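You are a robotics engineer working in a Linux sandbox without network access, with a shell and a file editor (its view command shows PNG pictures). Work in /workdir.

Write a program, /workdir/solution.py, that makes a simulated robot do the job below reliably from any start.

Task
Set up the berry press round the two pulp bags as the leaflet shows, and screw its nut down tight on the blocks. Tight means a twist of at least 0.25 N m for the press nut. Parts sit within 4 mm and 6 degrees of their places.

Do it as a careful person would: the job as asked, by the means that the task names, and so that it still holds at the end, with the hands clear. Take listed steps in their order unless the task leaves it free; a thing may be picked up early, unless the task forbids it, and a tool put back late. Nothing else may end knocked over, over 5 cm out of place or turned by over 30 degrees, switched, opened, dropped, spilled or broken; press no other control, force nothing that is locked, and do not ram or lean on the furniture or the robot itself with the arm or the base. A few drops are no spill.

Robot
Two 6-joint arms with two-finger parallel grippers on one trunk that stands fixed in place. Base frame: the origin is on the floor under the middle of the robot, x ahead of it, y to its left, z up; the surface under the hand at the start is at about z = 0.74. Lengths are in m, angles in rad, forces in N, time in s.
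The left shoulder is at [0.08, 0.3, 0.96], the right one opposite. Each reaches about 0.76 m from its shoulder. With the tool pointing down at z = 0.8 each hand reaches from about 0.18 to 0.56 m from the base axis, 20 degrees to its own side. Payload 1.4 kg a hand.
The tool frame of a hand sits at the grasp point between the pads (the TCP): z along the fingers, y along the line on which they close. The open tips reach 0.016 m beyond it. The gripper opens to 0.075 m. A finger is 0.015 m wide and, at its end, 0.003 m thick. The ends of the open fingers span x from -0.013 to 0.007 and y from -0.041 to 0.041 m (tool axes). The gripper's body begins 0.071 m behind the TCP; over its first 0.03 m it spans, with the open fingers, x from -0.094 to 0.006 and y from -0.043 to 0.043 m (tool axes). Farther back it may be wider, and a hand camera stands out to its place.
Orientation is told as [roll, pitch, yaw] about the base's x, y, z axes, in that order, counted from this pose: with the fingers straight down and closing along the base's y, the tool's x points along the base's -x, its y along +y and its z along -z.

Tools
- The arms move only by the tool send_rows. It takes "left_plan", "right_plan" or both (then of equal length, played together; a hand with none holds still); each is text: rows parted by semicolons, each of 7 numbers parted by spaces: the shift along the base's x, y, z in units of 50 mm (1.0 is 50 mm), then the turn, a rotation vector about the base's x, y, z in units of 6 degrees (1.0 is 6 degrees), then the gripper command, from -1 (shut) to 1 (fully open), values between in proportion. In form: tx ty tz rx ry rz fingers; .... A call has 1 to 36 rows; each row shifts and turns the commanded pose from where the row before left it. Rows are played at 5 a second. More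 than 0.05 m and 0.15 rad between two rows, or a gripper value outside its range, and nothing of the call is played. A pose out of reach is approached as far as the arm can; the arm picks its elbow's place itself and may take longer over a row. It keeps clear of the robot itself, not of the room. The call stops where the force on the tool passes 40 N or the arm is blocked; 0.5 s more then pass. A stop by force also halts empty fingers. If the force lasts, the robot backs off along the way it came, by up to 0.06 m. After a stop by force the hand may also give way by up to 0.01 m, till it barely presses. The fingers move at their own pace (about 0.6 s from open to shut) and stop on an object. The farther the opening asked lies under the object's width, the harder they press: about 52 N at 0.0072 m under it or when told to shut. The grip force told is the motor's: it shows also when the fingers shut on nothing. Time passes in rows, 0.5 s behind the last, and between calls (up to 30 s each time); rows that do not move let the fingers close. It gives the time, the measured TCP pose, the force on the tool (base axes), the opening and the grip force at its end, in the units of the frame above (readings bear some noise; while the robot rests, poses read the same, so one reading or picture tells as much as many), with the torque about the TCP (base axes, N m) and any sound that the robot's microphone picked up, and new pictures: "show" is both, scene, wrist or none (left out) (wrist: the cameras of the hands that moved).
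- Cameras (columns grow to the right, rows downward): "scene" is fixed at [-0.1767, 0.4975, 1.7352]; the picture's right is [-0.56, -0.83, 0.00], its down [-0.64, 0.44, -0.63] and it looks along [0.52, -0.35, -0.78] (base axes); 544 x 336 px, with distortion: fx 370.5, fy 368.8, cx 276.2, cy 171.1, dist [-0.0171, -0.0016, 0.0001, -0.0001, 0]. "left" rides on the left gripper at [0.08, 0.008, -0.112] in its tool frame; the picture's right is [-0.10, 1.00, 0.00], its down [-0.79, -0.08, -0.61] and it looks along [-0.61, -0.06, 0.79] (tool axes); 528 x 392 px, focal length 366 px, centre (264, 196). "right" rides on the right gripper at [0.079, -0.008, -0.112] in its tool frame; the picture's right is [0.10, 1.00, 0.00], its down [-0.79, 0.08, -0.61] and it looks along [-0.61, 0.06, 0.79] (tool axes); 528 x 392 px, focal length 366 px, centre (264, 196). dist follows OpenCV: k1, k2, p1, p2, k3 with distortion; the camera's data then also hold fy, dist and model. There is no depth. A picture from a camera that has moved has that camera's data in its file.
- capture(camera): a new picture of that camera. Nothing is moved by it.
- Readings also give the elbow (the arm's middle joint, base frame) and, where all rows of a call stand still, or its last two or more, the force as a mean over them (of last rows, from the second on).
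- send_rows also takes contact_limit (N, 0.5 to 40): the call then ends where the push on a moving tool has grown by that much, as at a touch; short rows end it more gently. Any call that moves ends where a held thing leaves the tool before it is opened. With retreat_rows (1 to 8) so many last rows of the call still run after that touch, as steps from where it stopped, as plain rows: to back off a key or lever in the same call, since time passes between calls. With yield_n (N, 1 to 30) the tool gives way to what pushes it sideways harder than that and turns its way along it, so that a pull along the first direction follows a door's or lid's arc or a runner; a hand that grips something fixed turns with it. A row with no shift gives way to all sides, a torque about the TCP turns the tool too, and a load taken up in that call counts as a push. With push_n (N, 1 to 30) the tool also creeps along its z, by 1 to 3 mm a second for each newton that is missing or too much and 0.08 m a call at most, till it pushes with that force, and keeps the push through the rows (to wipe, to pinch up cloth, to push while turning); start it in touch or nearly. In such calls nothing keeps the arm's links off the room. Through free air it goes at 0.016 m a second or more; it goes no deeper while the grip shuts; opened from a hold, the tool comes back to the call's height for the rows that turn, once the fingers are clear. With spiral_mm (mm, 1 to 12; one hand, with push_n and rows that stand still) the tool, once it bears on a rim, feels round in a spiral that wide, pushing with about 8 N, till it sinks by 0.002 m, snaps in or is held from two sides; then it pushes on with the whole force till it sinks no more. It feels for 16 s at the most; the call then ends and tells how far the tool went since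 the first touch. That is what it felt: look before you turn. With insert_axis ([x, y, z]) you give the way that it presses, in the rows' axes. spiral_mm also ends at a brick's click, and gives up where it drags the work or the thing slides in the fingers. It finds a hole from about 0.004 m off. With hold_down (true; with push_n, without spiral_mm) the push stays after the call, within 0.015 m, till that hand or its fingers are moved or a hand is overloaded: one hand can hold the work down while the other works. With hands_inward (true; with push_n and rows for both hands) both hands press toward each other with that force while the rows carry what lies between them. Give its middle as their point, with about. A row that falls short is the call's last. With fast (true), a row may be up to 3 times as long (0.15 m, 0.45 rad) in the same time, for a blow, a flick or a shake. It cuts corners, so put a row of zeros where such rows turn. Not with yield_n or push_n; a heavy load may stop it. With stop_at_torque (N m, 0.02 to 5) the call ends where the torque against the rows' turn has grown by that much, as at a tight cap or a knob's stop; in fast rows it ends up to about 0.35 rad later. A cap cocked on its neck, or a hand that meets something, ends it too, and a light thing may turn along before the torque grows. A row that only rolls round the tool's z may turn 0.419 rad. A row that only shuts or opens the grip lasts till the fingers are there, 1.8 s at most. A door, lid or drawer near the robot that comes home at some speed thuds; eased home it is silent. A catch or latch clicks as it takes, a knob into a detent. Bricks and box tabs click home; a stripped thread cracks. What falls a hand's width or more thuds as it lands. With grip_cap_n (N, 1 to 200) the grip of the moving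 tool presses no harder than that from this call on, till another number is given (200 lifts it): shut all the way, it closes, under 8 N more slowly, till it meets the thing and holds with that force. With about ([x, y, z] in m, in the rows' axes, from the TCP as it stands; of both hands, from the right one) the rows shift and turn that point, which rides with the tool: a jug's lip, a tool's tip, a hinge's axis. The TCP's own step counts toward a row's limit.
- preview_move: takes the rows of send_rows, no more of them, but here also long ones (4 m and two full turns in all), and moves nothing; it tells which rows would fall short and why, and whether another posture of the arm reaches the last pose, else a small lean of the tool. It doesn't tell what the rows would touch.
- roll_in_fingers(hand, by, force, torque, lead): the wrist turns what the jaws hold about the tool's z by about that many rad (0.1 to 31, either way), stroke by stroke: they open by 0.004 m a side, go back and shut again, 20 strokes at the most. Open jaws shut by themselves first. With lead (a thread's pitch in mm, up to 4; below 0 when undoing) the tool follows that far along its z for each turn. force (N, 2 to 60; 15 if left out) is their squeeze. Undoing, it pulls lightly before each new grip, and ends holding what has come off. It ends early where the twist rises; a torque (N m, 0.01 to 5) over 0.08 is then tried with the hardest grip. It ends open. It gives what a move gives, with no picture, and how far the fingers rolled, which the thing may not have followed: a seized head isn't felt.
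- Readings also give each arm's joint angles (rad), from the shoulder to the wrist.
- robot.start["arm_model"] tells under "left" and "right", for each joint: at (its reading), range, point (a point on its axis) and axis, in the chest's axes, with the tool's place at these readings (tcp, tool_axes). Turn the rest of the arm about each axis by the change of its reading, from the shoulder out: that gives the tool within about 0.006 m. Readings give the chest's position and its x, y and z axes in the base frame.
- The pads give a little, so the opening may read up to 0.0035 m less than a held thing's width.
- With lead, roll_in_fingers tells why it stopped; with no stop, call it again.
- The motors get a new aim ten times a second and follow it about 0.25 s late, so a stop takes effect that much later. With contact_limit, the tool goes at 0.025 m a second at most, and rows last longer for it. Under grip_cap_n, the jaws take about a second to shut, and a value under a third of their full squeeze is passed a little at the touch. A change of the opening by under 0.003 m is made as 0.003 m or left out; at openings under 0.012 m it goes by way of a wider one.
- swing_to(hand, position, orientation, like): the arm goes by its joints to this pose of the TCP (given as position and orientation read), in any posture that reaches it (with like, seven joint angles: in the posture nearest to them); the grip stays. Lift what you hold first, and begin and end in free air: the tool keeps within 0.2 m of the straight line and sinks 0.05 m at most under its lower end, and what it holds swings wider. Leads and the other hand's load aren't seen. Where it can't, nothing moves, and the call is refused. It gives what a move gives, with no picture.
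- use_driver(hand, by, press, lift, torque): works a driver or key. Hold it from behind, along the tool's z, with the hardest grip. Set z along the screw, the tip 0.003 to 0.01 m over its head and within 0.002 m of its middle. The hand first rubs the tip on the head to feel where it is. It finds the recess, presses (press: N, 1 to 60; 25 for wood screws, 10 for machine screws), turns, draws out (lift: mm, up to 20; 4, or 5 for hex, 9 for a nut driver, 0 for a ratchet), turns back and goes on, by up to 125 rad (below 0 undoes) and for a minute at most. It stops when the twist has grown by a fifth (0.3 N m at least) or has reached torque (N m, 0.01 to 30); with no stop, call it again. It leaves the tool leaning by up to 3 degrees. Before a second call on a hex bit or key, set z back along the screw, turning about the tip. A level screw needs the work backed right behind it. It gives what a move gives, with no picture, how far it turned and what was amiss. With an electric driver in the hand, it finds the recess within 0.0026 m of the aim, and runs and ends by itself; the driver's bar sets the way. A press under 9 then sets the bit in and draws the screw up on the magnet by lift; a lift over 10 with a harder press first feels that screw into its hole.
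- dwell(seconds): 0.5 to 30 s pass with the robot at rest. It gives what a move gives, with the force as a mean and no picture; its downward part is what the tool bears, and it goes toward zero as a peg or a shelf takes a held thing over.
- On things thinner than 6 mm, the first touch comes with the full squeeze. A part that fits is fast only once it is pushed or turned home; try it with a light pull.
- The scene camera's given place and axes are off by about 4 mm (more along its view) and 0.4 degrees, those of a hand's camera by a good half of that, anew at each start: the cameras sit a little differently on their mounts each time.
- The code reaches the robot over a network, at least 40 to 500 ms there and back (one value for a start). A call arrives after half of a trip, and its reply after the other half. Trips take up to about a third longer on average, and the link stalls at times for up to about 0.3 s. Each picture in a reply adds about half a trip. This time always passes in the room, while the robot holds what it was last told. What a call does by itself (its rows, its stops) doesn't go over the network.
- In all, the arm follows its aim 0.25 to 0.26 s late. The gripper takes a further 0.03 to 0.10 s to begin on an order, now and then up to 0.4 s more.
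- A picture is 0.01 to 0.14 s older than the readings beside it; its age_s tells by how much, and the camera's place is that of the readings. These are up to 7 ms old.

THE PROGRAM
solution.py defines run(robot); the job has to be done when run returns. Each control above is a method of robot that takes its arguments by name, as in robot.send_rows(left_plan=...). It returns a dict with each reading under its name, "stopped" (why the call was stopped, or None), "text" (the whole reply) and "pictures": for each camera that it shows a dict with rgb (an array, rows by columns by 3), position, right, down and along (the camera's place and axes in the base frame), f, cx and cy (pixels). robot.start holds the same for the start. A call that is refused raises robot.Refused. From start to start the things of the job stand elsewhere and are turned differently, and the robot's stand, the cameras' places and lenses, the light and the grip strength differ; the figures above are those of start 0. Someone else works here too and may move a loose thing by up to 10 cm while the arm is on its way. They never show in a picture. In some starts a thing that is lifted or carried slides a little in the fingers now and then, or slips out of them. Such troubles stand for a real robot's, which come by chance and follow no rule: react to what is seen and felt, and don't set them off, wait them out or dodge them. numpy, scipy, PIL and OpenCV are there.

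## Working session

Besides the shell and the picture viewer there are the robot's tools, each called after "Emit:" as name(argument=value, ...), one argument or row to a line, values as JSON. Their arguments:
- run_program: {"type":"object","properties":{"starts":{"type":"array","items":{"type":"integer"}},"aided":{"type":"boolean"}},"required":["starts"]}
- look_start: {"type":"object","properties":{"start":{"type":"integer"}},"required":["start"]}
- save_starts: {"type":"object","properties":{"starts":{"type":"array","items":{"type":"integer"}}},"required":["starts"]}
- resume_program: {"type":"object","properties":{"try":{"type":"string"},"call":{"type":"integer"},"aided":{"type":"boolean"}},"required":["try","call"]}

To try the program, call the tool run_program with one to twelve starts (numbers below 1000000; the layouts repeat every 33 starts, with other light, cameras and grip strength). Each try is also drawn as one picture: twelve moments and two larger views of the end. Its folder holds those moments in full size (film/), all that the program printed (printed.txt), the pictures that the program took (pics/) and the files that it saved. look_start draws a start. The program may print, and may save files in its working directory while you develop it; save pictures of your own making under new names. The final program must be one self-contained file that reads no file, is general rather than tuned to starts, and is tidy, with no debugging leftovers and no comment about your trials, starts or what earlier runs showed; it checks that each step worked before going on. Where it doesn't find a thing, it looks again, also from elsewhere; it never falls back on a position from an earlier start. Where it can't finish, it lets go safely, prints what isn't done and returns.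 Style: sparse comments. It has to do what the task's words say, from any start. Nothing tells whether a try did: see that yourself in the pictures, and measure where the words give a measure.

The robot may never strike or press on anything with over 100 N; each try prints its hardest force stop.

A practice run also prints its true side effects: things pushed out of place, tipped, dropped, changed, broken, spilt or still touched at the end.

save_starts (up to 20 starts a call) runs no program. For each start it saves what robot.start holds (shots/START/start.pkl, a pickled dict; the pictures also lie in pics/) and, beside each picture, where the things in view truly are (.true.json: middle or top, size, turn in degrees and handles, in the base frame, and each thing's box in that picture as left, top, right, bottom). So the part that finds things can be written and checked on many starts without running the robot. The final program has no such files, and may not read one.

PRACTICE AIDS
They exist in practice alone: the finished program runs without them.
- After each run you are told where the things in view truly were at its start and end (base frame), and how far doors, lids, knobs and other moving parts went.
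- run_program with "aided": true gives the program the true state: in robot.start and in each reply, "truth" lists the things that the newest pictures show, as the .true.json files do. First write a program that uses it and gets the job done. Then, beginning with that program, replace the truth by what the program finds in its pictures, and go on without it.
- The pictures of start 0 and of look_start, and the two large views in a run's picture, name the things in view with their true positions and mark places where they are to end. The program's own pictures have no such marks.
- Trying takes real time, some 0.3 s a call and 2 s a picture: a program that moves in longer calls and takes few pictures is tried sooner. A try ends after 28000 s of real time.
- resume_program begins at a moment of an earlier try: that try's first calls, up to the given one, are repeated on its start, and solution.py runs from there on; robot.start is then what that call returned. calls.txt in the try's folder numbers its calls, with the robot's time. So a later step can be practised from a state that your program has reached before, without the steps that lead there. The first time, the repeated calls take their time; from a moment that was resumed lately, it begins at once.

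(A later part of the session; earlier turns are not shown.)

View /workdir/v/b.png

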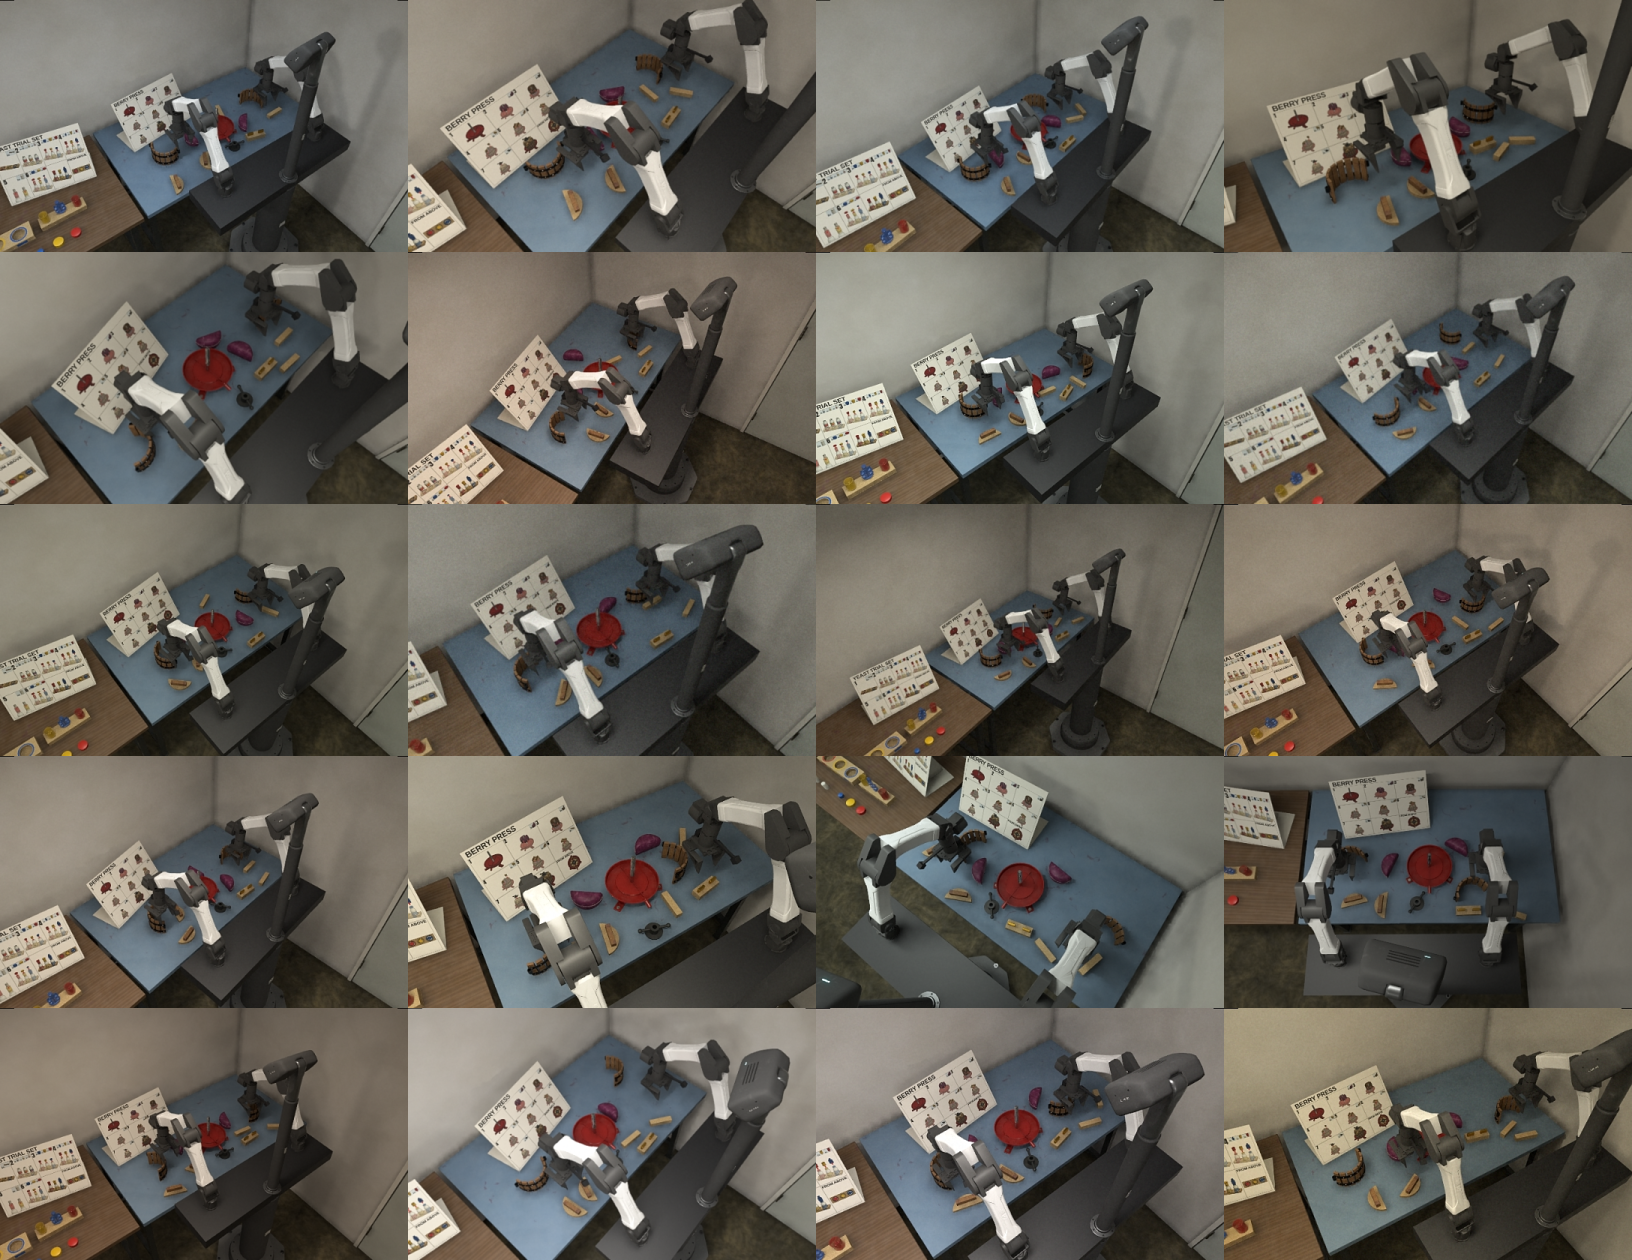

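```bash
mkdir -p /workdir/dev && cd /workdir && cat > dev/kin.py <<'EOF'
import math
import numpy as np
import cv2
from scipy.spatial.transform import Rotation as Rot

DOWN = np.diag([-1.0, 1.0, -1.0])
def rotv(v): return cv2.Rodrigues(np.asarray(v, float))[0]
def logr(R): return Rot.from_matrix(R).as_rotvec()
def rz(a): return rotv([0, 0, a])
def rpy_to_R(o): return Rot.from_euler('xyz', o).as_matrix() @ DOWN
def R_to_rpy(R): return Rot.from_matrix(R @ DOWN).as_euler('xyz')
def pose(R, p):
    T = np.eye(4); T[:3, :3] = R; T[:3, 3] = p; return T

class Chain:
    J = [0, 1, 3, 4, 5, 6]
    def __init__(self, start, side):
        m = start['arm_model'][side]
        C = np.array(start['chest axes']).T; c = np.array(start['chest position'])
        self.q0 = np.array(m['at'])[self.J]
        self.lim = np.array(m['range'])[self.J]
        self.pts = np.array(m['point'])[self.J] @ C.T + c
        ax = np.array(m['axis'])[self.J] @ C.T
        self.ax = ax / np.linalg.norm(ax, axis=1)[:, None]
        R = C @ np.array(m['tool_axes']).T
        u, _, vt = np.linalg.svd(R)
        self.T0 = pose(u @ vt, C @ np.array(m['tcp']) + c)
    def fk(self, q):
        R = np.eye(3); t = np.zeros(3); ax = []; pts = []
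        for i in range(6):
            ax.append(R @ self.ax[i]); pts.append(R @ self.pts[i] + t)
            r = rotv(self.ax[i] * (q[i] - self.q0[i]))
            t = t + R @ (self.pts[i] - r @ self.pts[i]); R = R @ r
        T = pose(R, t) @ self.T0
        ax = np.array(ax); pts = np.array(pts)
        return T, np.vstack([np.cross(ax, T[:3, 3] - pts).T, ax.T]), pts
    def ik(self, T, q=None, margin=0.0):
        q = self.q0.copy() if q is None else q.copy()
        for it in range(60):
            F, J, _ = self.fk(q)
            e = np.r_[T[:3, 3] - F[:3, 3], logr(T[:3, :3] @ F[:3, :3].T)]
            if np.abs(e).max() < 1e-4: break
            d = J.T @ np.linalg.solve(J @ J.T + 1e-5 * np.eye(6), e)
            q = np.clip(q + d * min(1, 0.4 / np.abs(d).max()), self.lim[:, 0] + margin, self.lim[:, 1] - margin)
        return q, np.abs(e).max() < 1e-3
EOF
python3 -c "
import sys; sys.path.insert(0,'dev')
from kin import *
import pickle
d=pickle.load(open('shots/0/start.pkl','rb'))
c=Chain(d,'left')
print(c.T0, rpy_to_R(d['left_orientation']))
for z in [0.76,0.8,0.85,0.9,0.95,1.0,1.05]:
  s=''
  for r in np.arange(0.1,0.8,0.05):
    # pitch range reachable
    ok=[p for p in range(-90,50,5) if c.ik(pose(rpy_to_R([0,np.radians(p),0]),[0.06+r,0.3,z]))[1]]
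    s+=' %.2f:%s'%(r,(min(ok),max(ok)) if ok else None)
  print(z,s)
"

```

```text
[[-0.99989745  0.01231706  0.00730611  0.3999    ]
 [ 0.01238268  0.99988278  0.00900532  0.3012    ]
 [-0.00719433  0.00909487 -0.99993276  0.885     ]
 [ 0.          0.          0.          1.        ]] [[-0.9999035   0.01193623  0.00710715]
 [ 0.01199942  0.99988826  0.00891524]
 [-0.00699994  0.00899966 -0.999935  ]]
0.76  0.10:(-10, 45) 0.15:(-20, 45) 0.20:(-30, 45) 0.25:(-45, 45) 0.30:(-55, 40) 0.35:(-60, 30) 0.40:(-65, 20) 0.45:(-70, 10) 0.50:(-75, -5) 0.55:(-85, -15) 0.60:(-90, -30) 0.65:(-90, -40) 0.70:(-90, -55) 0.75:(-90, -80)
0.8  0.10:(-20, 45) 0.15:(-30, 45) 0.20:(-35, 45) 0.25:(-45, 45) 0.30:(-60, 35) 0.35:(-65, 25) 0.40:(-70, 15) 0.45:(-75, 5) 0.50:(-80, -5) 0.55:(-85, -20) 0.60:(-90, -30) 0.65:(-90, -40) 0.70:(-90, -55) 0.75:(-90, -75)
0.85  0.10:(-35, 45) 0.15:(-45, 45) 0.20:(-45, 45) 0.25:(-55, 40) 0.30:(-65, 30) 0.35:(-75, 20) 0.40:(-75, 10) 0.45:(-80, 5) 0.50:(-85, -10) 0.55:(-90, -20) 0.60:(-90, -30) 0.65:(-90, -45) 0.70:(-90, -55) 0.75:(-90, -75)
0.9  0.10:(-40, 45) 0.15:(-50, 45) 0.20:(-60, 40) 0.25:(-65, 30) 0.30:(-70, 25) 0.35:(-80, 15) 0.40:(-85, 5) 0.45:(-85, 0) 0.50:(-90, -10) 0.55:(-90, -25) 0.60:(-90, -35) 0.65:(-90, -45) 0.70:(-90, -60) 0.75:(-90, -75)
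0.95  0.10:(-50, 35) 0.15:(-55, 30) 0.20:(-70, 25) 0.25:(-75, 20) 0.30:(-80, 15) 0.35:(-90, 5) 0.40:(-90, 0) 0.45:(-90, -10) 0.50:(-90, -15) 0.55:(-90, -30) 0.60:(-90, -40) 0.65:(-90, -50) 0.70:(-90, -60) 0.75:(-90, -80)
1.0  0.10:(-55, 0) 0.15:(-65, 10) 0.20:(-75, 10) 0.25:(-90, 5) 0.30:(-90, 5) 0.35:(-90, 0) 0.40:(-90, -10) 0.45:(-90, -15) 0.50:(-90, -25) 0.55:(-90, -35) 0.60:(-90, -45) 0.65:(-90, -55) 0.70:(-90, -65) 0.75:(-90, -80)
1.05  0.10:(-65, -25) 0.15:(-75, -10) 0.20:(-85, -5) 0.25:(-90, -5) 0.30:(-90, -10) 0.35:(-90, -10) 0.40:(-90, -15) 0.45:(-90, -25) 0.50:(-90, -30) 0.55:(-90, -40) 0.60:(-90, -50) 0.65:(-90, -60) 0.70:(-90, -70) 0.75:(-90, -90)
```

```bash
cd /workdir && cat > dev/mot0.py <<'EOF'
from kin import *
import pickle
class Bot:
    def __init__(s, robot):
        s.r = robot; s.last = dict(robot.start)
        s.ch = {k: Chain(robot.start, k) for k in ('left', 'right')}
        s.cmd = {k: s.T(k) for k in s.ch}; s.g = {k: 1.0 for k in s.ch}; s.n = 0; s.log = []
    def T(s, k): return pose(rpy_to_R(s.last[k + '_orientation']), s.last[k + '_position'])
    def q(s, k): return np.array(s.last[k + '_joint angles'])[Chain.J]
    def take(s, o):
        s.last.update(o); s.log.append(o); return o
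    def go(s, k, T, g=None, v=0.04, w=0.12, hold=0, **kw):
        if g is not None: s.g[k] = g
        A = s.cmd[k]
        d = T[:3, 3] - A[:3, 3]; r = logr(T[:3, :3] @ A[:3, :3].T)
        n = max(1, int(np.ceil(max(np.linalg.norm(d) / v, np.linalg.norm(r) / w))))
        rows = [list(d / n / 0.05) + list(r / n / np.radians(6)) + [s.g[k]]] * n + [[0] * 6 + [s.g[k]]] * hold
        for i in range(0, len(rows), 36):
            o = s.take(s.r.send_rows(**{k + '_plan': ';'.join(' '.join('%.5f' % x for x in r) for r in rows[i:i + 36])}, **kw))
        s.cmd[k] = T
        M = s.T(k)
        print(k, 'cmd', T[:3, 3].round(4), 'err mm', ((M[:3, 3] - T[:3, 3]) * 1000).round(1), 'deg', np.degrees(logr(M[:3, :3] @ T[:3, :3].T)).round(2), 'F', o[k + '_contact_force'], o['stopped'])
        return o
    def snap(s, k):
        return s.take(s.r.capture(camera=k))
    def save(s, name='log.pkl'):
        pickle.dump([s.r.start] + s.log, open(name, 'wb'))
    def az(s, k, p):
        b = s.ch[k].pts[0]; return math.atan2(p[1] - b[1], p[0] - b[0])
    def tp(s, k, p, pitch=0, roll=0, az=None):
        a = s.az(k, p) if az is None else az
        return pose(rz(a) @ rotv([0, np.radians(pitch), 0]) @ rz(np.radians(roll)) @ DOWN, p)
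EOF
cat > solution.py <<'EOF'
import sys, os
sys.path.insert(0, '/workdir/dev')
from mot0 import *
def run(robot):
    print(os.getcwd(), os.listdir('.'))
    b = Bot(robot)
    o = b.go('left', b.tp('left', [0.45, 0.32, 0.97], -40)); print(o['text']); print(list(o))
    o = b.snap('left'); print(o['text'])
    b.go('left', b.tp('left', [0.55, 0.32, 1.0], -30)); b.snap('left')
    for z, x in [(1.03, 0.68), (0.95, 0.64), (0.88, 0.60)]:
        for y in [0.45, 0.32, 0.19]:
            b.go('left', b.tp('left', [x, y, z + 0.02], -45, az=0.0)); b.snap('left')
    b.go('left', b.tp('left', [0.4, 0.3, 1.0], -20))
    b.save()
EOF
```

```text
(no output)
```

Emit:
run_program(
  starts=[0],
  aided=true,
)

```text
start 0: the program ran to its end; ended at 21 s after 23 calls; force stops 0; side effects: none; picture: runs/003_start0/film.png
truly, at the start (base frame, m): pulp bag middle [0.599, -0.063, 0.771], turned -63.0 degrees; basket half middle [0.405, -0.395, 0.787], turned -22.0 degrees; brass staple middle [0.378, -0.218, 0.766], turned -86.0 degrees; half-round board middle [0.283, 0.182, 0.758], turned -121.0 degrees; press block middle [0.277, -0.225, 0.753], turned -76.0 degrees; pulp bag middle [0.565, 0.147, 0.771], turned 44.0 degrees; basket half middle [0.453, 0.357, 0.787], turned 7.0 degrees; brass staple middle [0.374, -0.152, 0.766], turned -86.0 degrees; half-round board middle [0.31, 0.388, 0.758], turned -17.0 degrees; press block middle [0.475, -0.201, 0.753], turned 152.0 degrees; press nut middle [0.332, 0.041, 0.758], turned -142.0 degrees; staple holder middle [0.376, -0.185, 0.754], turned -86.0 degrees; leaflet middle [0.769, 0.327, 0.873], turned -87.0 degrees
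truly, at the end (base frame, m): pulp bag middle [0.599, -0.063, 0.771], turned -63.0 degrees; basket half middle [0.405, -0.395, 0.787], turned -22.0 degrees; brass staple middle [0.378, -0.218, 0.766], turned -86.0 degrees; half-round board middle [0.283, 0.182, 0.758], turned -121.0 degrees; press block middle [0.277, -0.225, 0.753], turned -76.0 degrees; pulp bag middle [0.565, 0.147, 0.771], turned 44.0 degrees; basket half middle [0.453, 0.357, 0.787], turned 7.0 degrees; brass staple middle [0.374, -0.152, 0.766], turned -86.0 degrees; half-round board middle [0.31, 0.388, 0.758], turned -17.0 degrees; press block middle [0.475, -0.201, 0.753], turned 152.0 degrees; staple holder middle [0.376, -0.185, 0.754], turned -86.0 degrees; leaflet middle [0.769, 0.327, 0.873], turned -87.0 degrees
/runs/003_start0 ['.link', 'solution.py', 'printed.txt', 'pics']
left cmd [0.45 0.32 0.97] err mm [-4.7  0.7 -4.2] deg [ 0.54  1.92 -0.27] F [4.7, -1.1, 0.5] None
clock: 1.8
left_position: [0.4453, 0.3207, 0.9658]
left_orientation: [0.014, -0.665, 0.038]
left_contact_force: [4.7, -1.1, 0.5]
left_wrist_torque: [0.06, 0.08, -0.02]
left_opening: 0.075
left_grip_force: 0.0
left_joint angles: [-0.051, 0.014, 0.0, 1.963, 0.499, 1.576, -0.009]
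left_elbow: [0.084, 0.3009, 1.224]
right_position: [0.4, -0.2999, 0.8845]
right_orientation: [0.007, -0.009, 0.007]
right_contact_force: [0.2, 0.6, -0.2]
right_wrist_torque: [0.0, -0.02, -0.02]
right_opening: 0.075
right_grip_force: 0.0
right_joint angles: [-0.002, 0.471, 0.0, 1.621, 1.04, 1.564, -0.009]
right_elbow: [0.2, -0.3, 1.195]
left joints allow a turn about the tool's z of: [2.094, -2.094]
chest position: [-0.0, -0.0001, 0.9599]
chest axes: [[1.0, 0.0, 0.0], [0.0, 1.0, 0.0], [0.0, 0.0, 1.0]]
['stopped', 'text', 'clock', 'left_position', 'left_orientation', 'left_contact_force', 'left_wrist_torque', 'left_opening', 'left_grip_force', 'left_joint angles', 'left_elbow', 'right_position', 'right_orientation', 'right_contact_force', 'right_wrist_torque', 'right_opening', 'right_grip_force', 'right_joint angles', 'right_elbow', "left joints allow a turn about the tool's z of", 'chest position', 'chest axes', 'truth', 'pictures']
taken
left cmd [0.55 0.32 1.  ] err mm [5.9 3.1 2.8] deg [ 0.66 -1.89 -0.1 ] F [-7.5, -0.4, -3.5] None
left cmd [0.68 0.45 1.05] err mm [-61.6 -60.4 -21.4] deg [-0.05  6.38  1.76] F [-0.3, -0.2, 0.9] None
left cmd [0.68 0.32 1.05] err mm [-61.8 -64.7 -21. ] deg [-0.2   6.61 -0.36] F [-8.3, 0.6, -2.5] None
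left cmd [0.68 0.19 1.05] err mm [-62.3  10.7 -22. ] deg [-0.39  6.1  -0.17] F [-2.6, 1.0, -0.8] None
left cmd [0.64 0.45 0.97] err mm [-68.8  14.1 -24.2] deg [-0.1   7.93  2.71] F [-2.3, -0.2, 0.8] None
left cmd [0.64 0.32 0.97] err mm [-67.5  11.9 -28.5] deg [-0.2   7.99 -0.42] F [7.7, 0.3, 1.2] None
left cmd [0.64 0.19 0.97] err mm [-62.3  11.6 -22.5] deg [-0.29  6.5  -0.38] F [-7.8, 2.4, -3.0] None
left cmd [0.6  0.45 0.9 ] err mm [-70.   12.9 -25.7] deg [-0.19  8.1   2.69] F [-6.2, -3.6, 0.9] None
left cmd [0.6  0.32 0.9 ] err mm [-67.   11.6 -28.5] deg [-0.19  7.99 -0.53] F [6.0, 1.1, -0.4] None
left cmd [0.6  0.19 0.9 ] err mm [-62.4  11.3 -22.9] deg [-0.38  6.5  -0.46] F [-6.1, 2.2, 0.3] None
left cmd [0.4 0.3 1. ] err mm [-58.6  13.4 -27.6] deg [0.77 5.92 2.37] F [0.7, -0.5, -1.1] None
```

```bash
cd /workdir; ls runs/003_start0 runs/003_start0/*/; cat runs/003_start0/calls.txt | cut -c1-200; python3 -c "
import pickle,cv2,numpy as np
L=pickle.load(open('runs/003_start0/log.pkl','rb'))
print(L[5]['text']); print(L[7]['text']);print(L[2].keys()); print(L[2]['truth'][:2])
ims=[o['pictures']['left']['rgb'][::-1,::-1,::-1] for o in L[1:] if o.get('pictures')]
print(len(ims))
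ims.append(ims[0])
cv2.imwrite('v/a.png',np.vstack([np.hstack(ims[i:i+3]) for i in range(0,12,3)]))
"
```

```text
runs/003_start0:
calls.txt
film
film.png
log.pkl
pics
printed.txt
solution.py

runs/003_start0/film/:
00_0s.png
01_0s.png
02_5s.png
03_5s.png
04_10s.png
05_10s.png
06_16s.png
07_16s.png
08_21s.png
09_21s.png
10_21s.png
11_21s.png

runs/003_start0/pics/:
000_left.json
000_left.png
000_right.json
000_right.png
000_scene.json
000_scene.png
002_left.json
002_left.png
004_left.json
004_left.png
007_left.json
007_left.png
009_left.json
009_left.png
011_left.json
011_left.png
014_left.json
014_left.png
016_left.json
016_left.png
018_left.json
018_left.png
021_left.json
021_left.png
023_left.json
023_left.png
025_left.json
025_left.png
1 1.8 s send_rows
2 1.9 s capture
3 3.4 s send_rows
4 3.5 s capture
5 5.0 s send_rows
6 5.2 s capture
7 6.7 s send_rows
8 6.8 s capture
9 7.9 s send_rows
10 8.1 s capture
11 10.2 s send_rows
12 10.3 s capture
13 11.9 s send_rows
14 12.0 s capture
15 13.5 s send_rows
16 13.7 s capture
17 15.8 s send_rows
18 15.9 s capture
19 17.4 s send_rows
20 17.6 s capture
21 19.1 s send_rows
22 19.2 s capture
23 21.3 s send_rows
clock: 5.0
left_position: [0.6184, 0.3896, 1.0286]
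left_orientation: [0.001, -0.674, 0.03]
left_contact_force: [-0.3, -0.2, 0.9]
left_wrist_torque: [0.0, -0.04, 0.08]
left_opening: 0.075
left_grip_force: 0.0
left_joint angles: [-0.176, 0.962, 0.0, 0.295, 1.216, 1.482, -0.115]
left_elbow: [0.293, 0.341, 1.1111]
left hand out of reach, approached as far as the arm can: row 3 (row 3: the arm can't take that pose from this posture; short by 0.016 m and 0.017 rad)
right_position: [0.4, -0.2999, 0.8845]
right_orientation: [0.007, -0.009, 0.007]
right_contact_force: [0.5, 0.3, 0.1]
right_wrist_torque: [0.04, 0.02, 0.01]
right_opening: 0.075
right_grip_force: 0.0
right_joint angles: [-0.002, 0.471, 0.0, 1.621, 1.04, 1.564, -0.009]
right_elbow: [0.2, -0.3, 1.195]
left joints allow a turn about the tool's z of: [1.92, -2.094]
chest position: [-0.0, -0.0001, 0.9599]
chest axes: [[1.0, 0.0, 0.0], [0.0, 1.0, 0.0], [0.0, 0.0, 1.0]]
clock: 6.7
left_position: [0.6182, 0.2553, 1.029]
left_orientation: [-0.005, -0.67, -0.003]
left_contact_force: [-8.3, 0.6, -2.5]
left_wrist_torque: [-0.03, -0.03, -0.12]
left_opening: 0.075
left_grip_force: 0.1
left_joint angles: [0.089, 0.852, 0.0, 0.506, 1.115, 1.618, 0.066]
left_elbow: [0.278, 0.281, 1.134]
right_position: [0.4, -0.2999, 0.8845]
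right_orientation: [0.007, -0.009, 0.007]
right_contact_force: [-0.2, 0.1, -0.8]
right_wrist_torque: [0.0, 0.01, 0.01]
right_opening: 0.075
right_grip_force: 0.0
right_joint angles: [-0.002, 0.471, 0.0, 1.621, 1.04, 1.564, -0.009]
right_elbow: [0.2, -0.3, 1.195]
left joints allow a turn about the tool's z of: [2.094, -1.92]
chest position: [-0.0, -0.0001, 0.9599]
chest axes: [[1.0, 0.0, 0.0], [0.0, 1.0, 0.0], [0.0, 0.0, 1.0]]
dict_keys(['stopped', 'text', 'taken', 'truth', 'pictures'])
[{'name': 'pulp bag', 'centre': [0.599, -0.063, 0.771], 'size': [0.052, 0.123, 0.062], 'yaw': -63.0, 'tilt': 0, 'foot_top_z': [0.74, 0.802]}, {'name': 'basket half', 'centre': [0.405, -0.395, 0.787], 'size': [0.072, 0.181, 0.095], 'yaw': -22.0, 'tilt': 0, 'foot_top_z': [0.74, 0.835]}]
11
```

View /workdir/v/a.png

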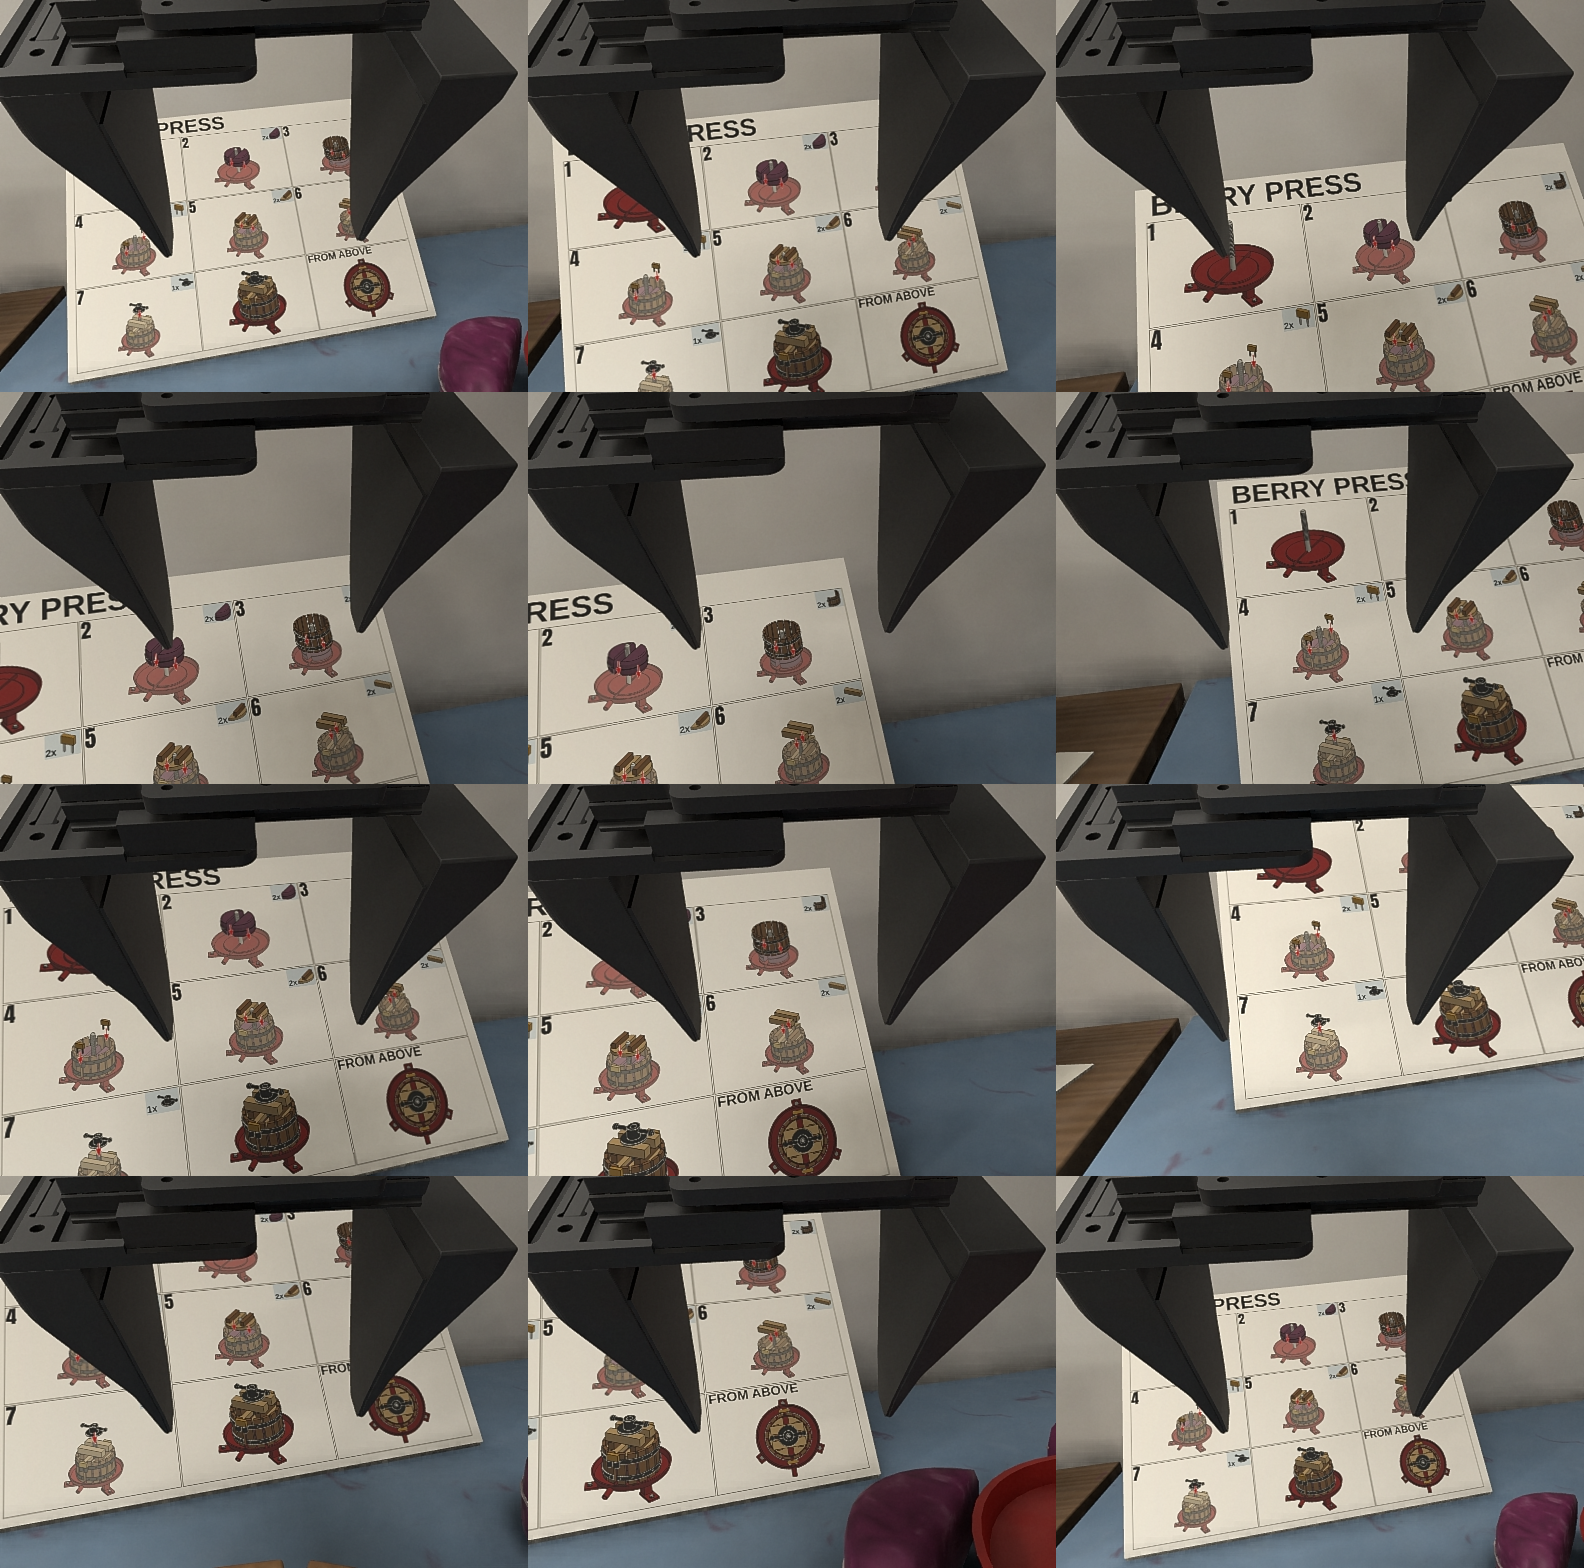

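```bash
cd /workdir && cat > solution.py <<'EOF'
import sys, os
sys.path.insert(0, '/workdir/dev')
from mot0 import *
def run(robot):
    b = Bot(robot)
    c = np.array([0.769, 0.327, 0.74]); R = rz(np.radians(3))
    b.go('left', b.tp('left', [0.5, 0.32, 0.95], -35))
    pts = []
    for h, ys in [(0.195, [0.13, 0.0, -0.13]), (0.12, [-0.13, 0, 0.13]), (0.045, [0.13, 0, -0.13])]:
        for y in ys:
            p = c + R @ np.array([-0.0965 + h * 0.364, y, h]) + R @ np.array([-0.94, 0, 0.34]) * 0.04 + [0, 0, -0.01]
            T = b.tp('left', p, -48 if h > 0.1 else -40, az=0.05)
            print(b.ch['left'].ik(T))
            if not b.ch['left'].ik(T)[1]: T = b.tp('left', p, -55, az=0.05)
            b.go('left', T); b.snap('left')
    b.go('left', b.tp('left', [0.5, 0.3, 0.93], -30))
    b.save()
EOF
```

```text
(no output)
```

Emit:
run_program(
  starts=[0],
  aided=true,
)

```text
start 0: the program ran to its end; ended at 19 s after 20 calls; force stops 0; side effects: none; picture: runs/004_start0/film.png
truly, at the start (base frame, m): pulp bag middle [0.599, -0.063, 0.771], turned -63.0 degrees; basket half middle [0.405, -0.395, 0.787], turned -22.0 degrees; brass staple middle [0.378, -0.218, 0.766], turned -86.0 degrees; half-round board middle [0.283, 0.182, 0.758], turned -121.0 degrees; press block middle [0.277, -0.225, 0.753], turned -76.0 degrees; pulp bag middle [0.565, 0.147, 0.771], turned 44.0 degrees; basket half middle [0.453, 0.357, 0.787], turned 7.0 degrees; brass staple middle [0.374, -0.152, 0.766], turned -86.0 degrees; half-round board middle [0.31, 0.388, 0.758], turned -17.0 degrees; press block middle [0.475, -0.201, 0.753], turned 152.0 degrees; press nut middle [0.332, 0.041, 0.758], turned -142.0 degrees; staple holder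 middle [0.376, -0.185, 0.754], turned -86.0 degrees; leaflet middle [0.769, 0.327, 0.873], turned -87.0 degrees
truly, at the end (base frame, m): pulp bag middle [0.599, -0.063, 0.771], turned -63.0 degrees; basket half middle [0.405, -0.395, 0.787], turned -22.0 degrees; brass staple middle [0.378, -0.218, 0.766], turned -86.0 degrees; press block middle [0.277, -0.225, 0.753], turned -76.0 degrees; pulp bag middle [0.565, 0.147, 0.771], turned 44.0 degrees; basket half middle [0.452, 0.356, 0.787], turned 7.0 degrees; brass staple middle [0.374, -0.152, 0.766], turned -86.0 degrees; half-round board middle [0.31, 0.388, 0.758], turned -17.0 degrees; press block middle [0.475, -0.201, 0.753], turned 152.0 degrees; press nut middle [0.332, 0.041, 0.758], turned -142.0 degrees; staple holder middle [0.376, -0.185, 0.754], turned -86.0 degrees; leaflet middle [0.769, 0.327, 0.873], turned -87.0 degrees
left cmd [0.5  0.32 0.95] err mm [-4.6  0.8 -4.5] deg [ 0.5   1.73 -0.34] F [6.0, -1.0, 0.0] None
(array([-0.26664298,  1.3578385 ,  0.03491   ,  0.97469678,  1.41041408,
       -0.14620833]), np.False_)
left cmd [0.6992 0.4535 0.9386] err mm [3.2 1.6 4.4] deg [-0.04 -0.52  0.82] F [-1.0, 0.0, 1.5] None
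(array([-0.03458575,  1.04349388,  0.61074412,  0.64962194,  1.58229052,
        0.01031466]), np.True_)
left cmd [0.706  0.3237 0.9386] err mm [ 5.3 -2.1  6.1] deg [-0.05 -1.68 -1.22] F [-12.1, -0.2, -1.3] None
(array([0.19561206, 1.33502985, 0.03491   , 0.94896962, 1.75252546,
       0.16617521]), np.False_)
left cmd [0.7128 0.1939 0.9386] err mm [-1.8 -2.4 -0.4] deg [ 0.07  0.8  -1.52] F [2.9, -1.9, 1.5] None
(array([0.2079542 , 0.99241937, 1.00264198, 0.32549289, 1.76156784,
       0.17473516]), np.True_)
left cmd [0.6855 0.1924 0.8636] err mm [-4.1  2.7 -2.2] deg [ 1.16  1.23 -0.35] F [1.6, -0.1, 0.6] None
(array([-0.03366262,  0.89995453,  1.17933443,  0.22457826,  1.5829765 ,
        0.01093243]), np.True_)
left cmd [0.6787 0.3223 0.8636] err mm [-2.8  1.  -4.7] deg [0.14 0.91 1.47] F [8.8, 0.7, -1.4] None
(array([-0.2774365 ,  0.9669272 ,  1.05152935,  0.29833701,  1.40247779,
       -0.15364218]), np.True_)
left cmd [0.6719 0.4521 0.8636] err mm [2.1 2.7 4.4] deg [ 0.47 -0.9   1.5 ] F [-10.2, -3.3, 0.4] None
(array([-0.28000491,  1.05320088,  1.11794443,  0.28539417,  1.42376542,
       -0.17748158]), np.True_)
left cmd [0.6446 0.4507 0.7886] err mm [ 3.3 -1.   4.1] deg [-0.79 -0.67  0.44] F [-0.2, -0.3, 1.9] None
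(array([-0.03333901,  0.99189729,  1.24110505,  0.21049309,  1.58154689,
        0.01276168]), np.True_)
left cmd [0.6514 0.3208 0.7886] err mm [-3.2 -2.1 -4.8] deg [-0.12  0.81 -1.33] F [5.5, 0.4, -1.2] None
(array([0.21108152, 1.07654259, 1.07113177, 0.31267121, 1.73752766,
       0.2018794 ]), np.True_)
left cmd [0.6582 0.191  0.7886] err mm [ 4.4 -2.6  3.8] deg [-0.35 -1.1  -1.31] F [-9.2, 1.9, 1.3] None
left cmd [0.5  0.3  0.93] err mm [ 7.6  1.2 -0.8] deg [ 0.5  -1.28  1.2 ] F [4.5, -0.5, 0.8] None
```

```bash
cd /workdir; python3 -c "
import pickle,cv2,numpy as np
L=pickle.load(open('runs/004_start0/log.pkl','rb'))
ims=[o['pictures']['left']['rgb'][::-1,::-1,::-1] for o in L[1:] if o.get('pictures')]
ims=[cv2.resize(i[120:330,160:370],None,fx=2.6,fy=2.6,interpolation=cv2.INTER_CUBIC) for i in ims]
ims=[ims[i] for i in [0,1,2,5,4,3,6,7,8]]
cv2.imwrite('v/a.png',np.vstack([np.hstack(ims[i:i+3]) for i in range(0,9,3)]))
"
```

```text
(no output)
```

View /workdir/v/a.png

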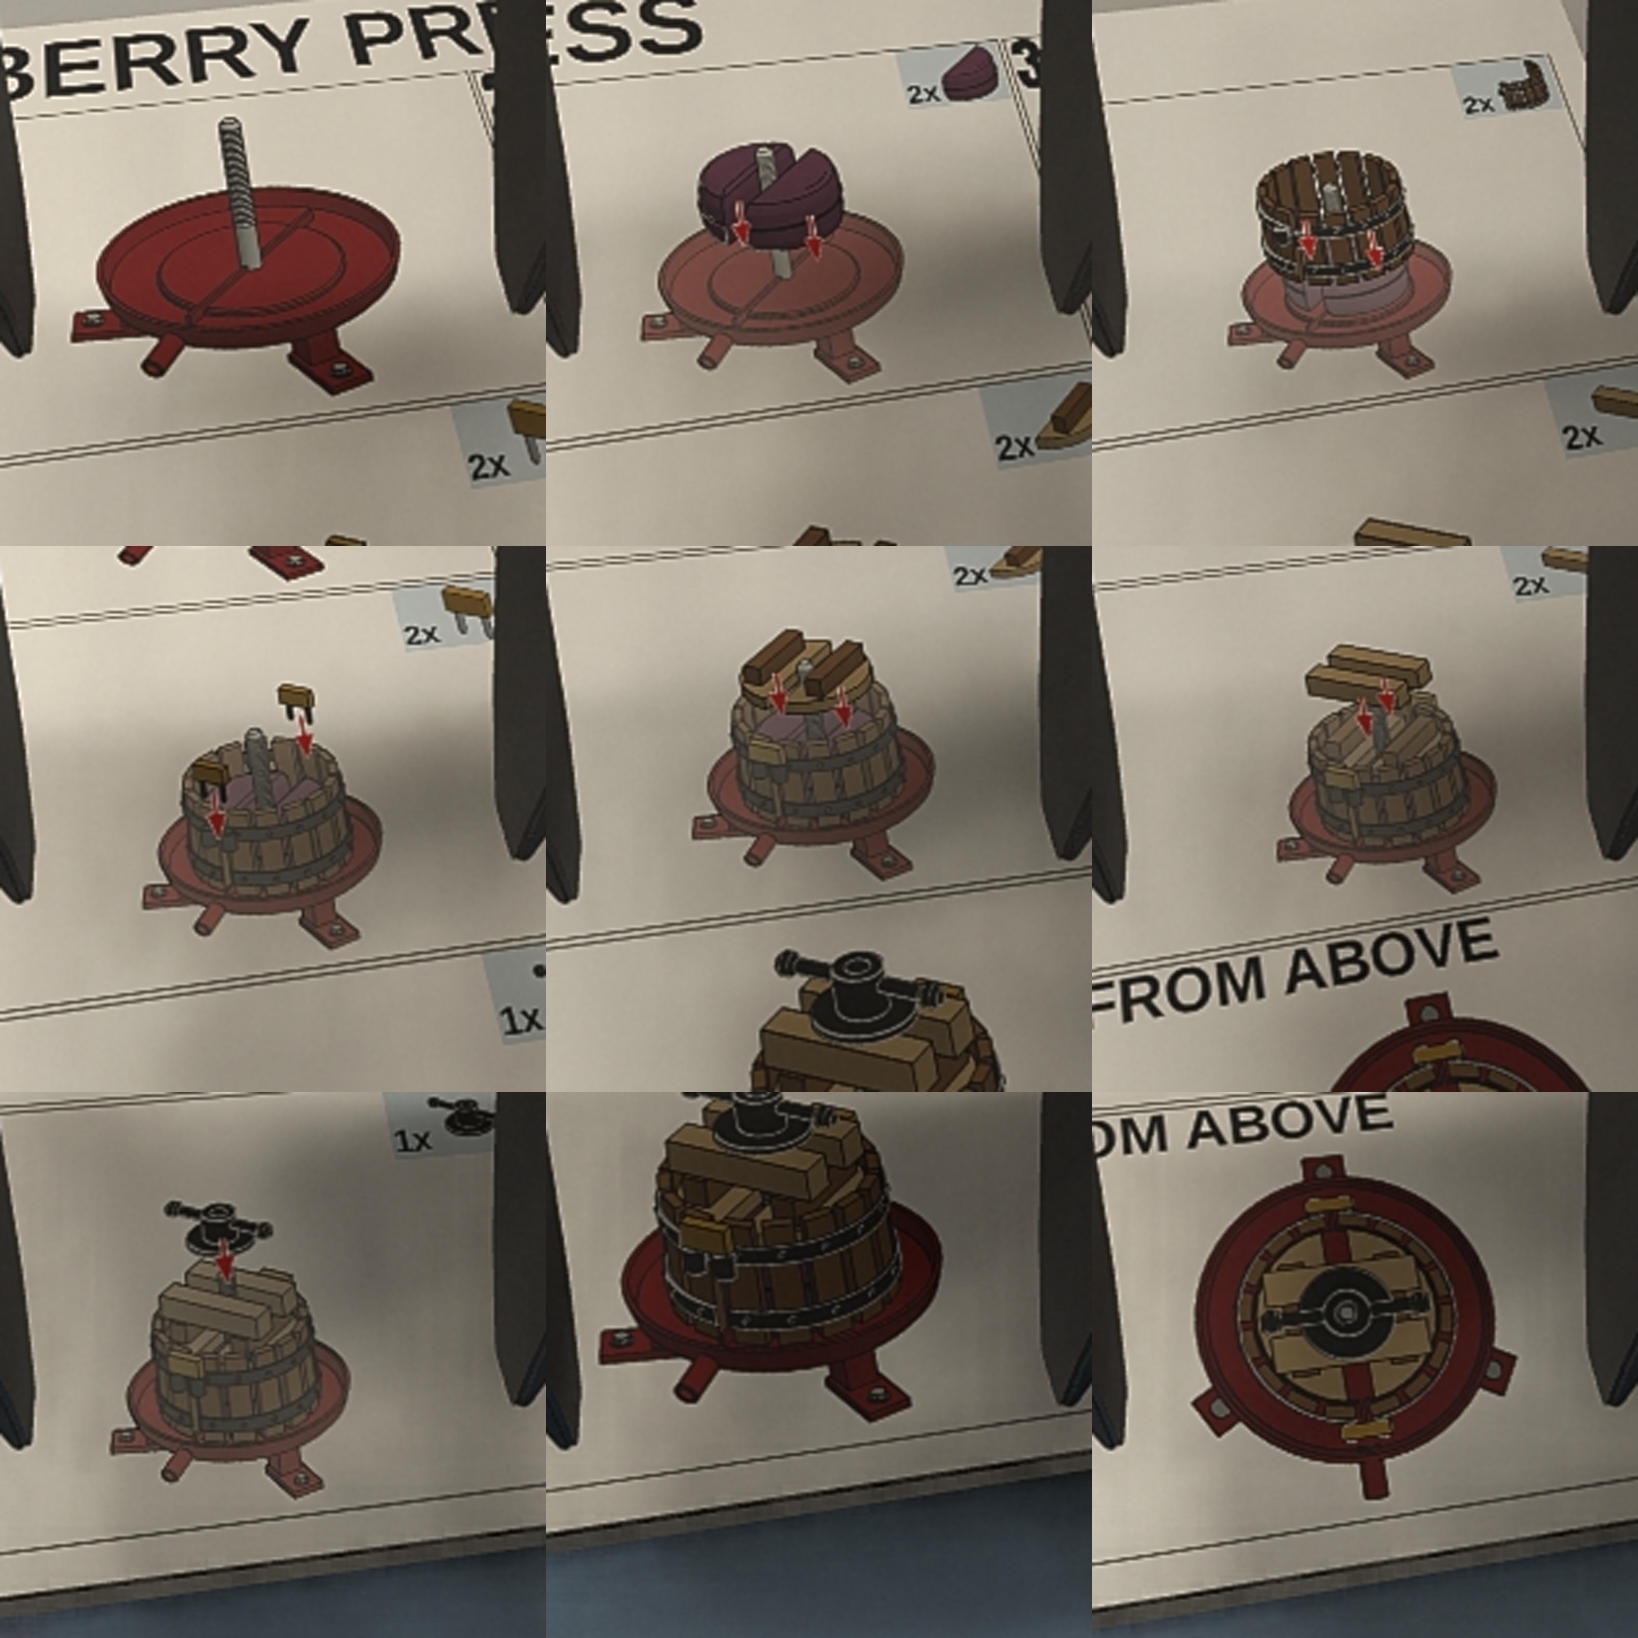

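View /workdir/runs/004_start0/film.png

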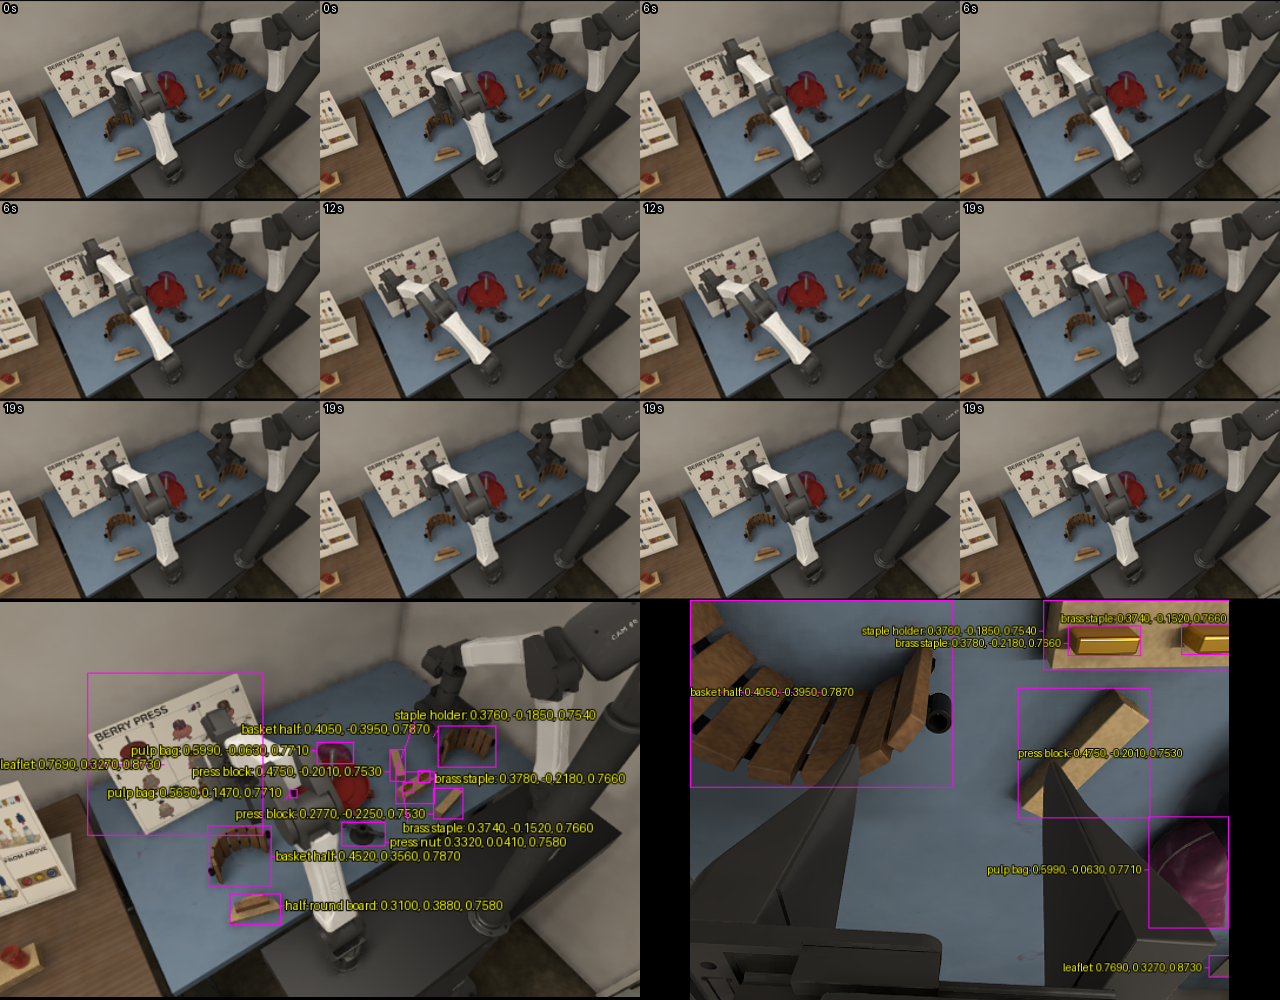

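```bash
cd /workdir && cat > solution.py <<'EOF'
import sys, os
sys.path.insert(0, '/workdir/dev')
from mot0 import *
import io, contextlib
def run(robot):
    b = Bot(robot); k = 'right'; c = b.ch[k]
    rec = []
    def goq(q, hold=0, **kw):
        with contextlib.redirect_stdout(io.StringIO()):
            o = b.go(k, c.fk(q)[0], hold=hold, **kw)
        qm = c.ik(b.T(k), b.q(k))[0]
        rec.append((q.copy(), qm, o))
        print(((q - q0) * 1000).round(1), ((qm - q) * 1000).round(1), o[k + '_contact_force'], o[k + '_wrist_torque'], ((qm - b.q(k)) * 1000).round(0))
    q0 = c.ik(b.tp(k, [0.47, -0.1, 0.96], -25))[0]
    goq(q0)
    s = np.array([1, 1, -1, -1, 1, 1.])
    for a in [5, 10, 15, 20, 25, 30, 35, 40, 45, 50, 50, 45, 40, 35, 30, 25, 20, 15, 10, 5, 0, -5, -10, -15, 40, -15, 80, -15]:
        goq(q0 + s * a * 1e-3)
    for amp in [0.03, 0.02]:
        for sg in [1, -1]:
            goq(q0 + sg * s * 0.05)
            rows = []; A = b.cmd[k]
            for a in amp * np.array([-1, 0.8, -0.6, 0.45, -0.3, 0.2, -0.1, 0]):
                T = c.fk(q0 + sg * s * a)[0]
                rows.append(list((T[:3, 3] - A[:3, 3]) / 0.05) + list(logr(T[:3, :3] @ A[:3, :3].T) / np.radians(6)) + [1]); A = T
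            b.take(robot.send_rows(right_plan=';'.join(' '.join('%.5f' % x for x in r) for r in rows))); b.cmd[k] = A
            print('dither', ((c.ik(b.T(k), b.q(k))[0] - q0) * 1000).round(1))
    goq(q0 + s * 0.05); goq(q0 + s * 0.05, hold=10)
    T = c.fk(q0)[0]
    o = b.take(robot.swing_to(hand=k, position=list(T[:3, 3]), orientation=list(R_to_rpy(T[:3, :3])))); b.cmd[k] = T
    print(o['text'])
    print('swing', ((c.ik(b.T(k), b.q(k))[0] - q0) * 1000).round(1))
    goq(q0); goq(q0 + s * 0.05); goq(q0)
    print(robot.preview_move(right_plan='1 0 0 0 0 0 1;8 0 0 0 0 0 1'))
    b.save()
EOF
```

```text
(no output)
```

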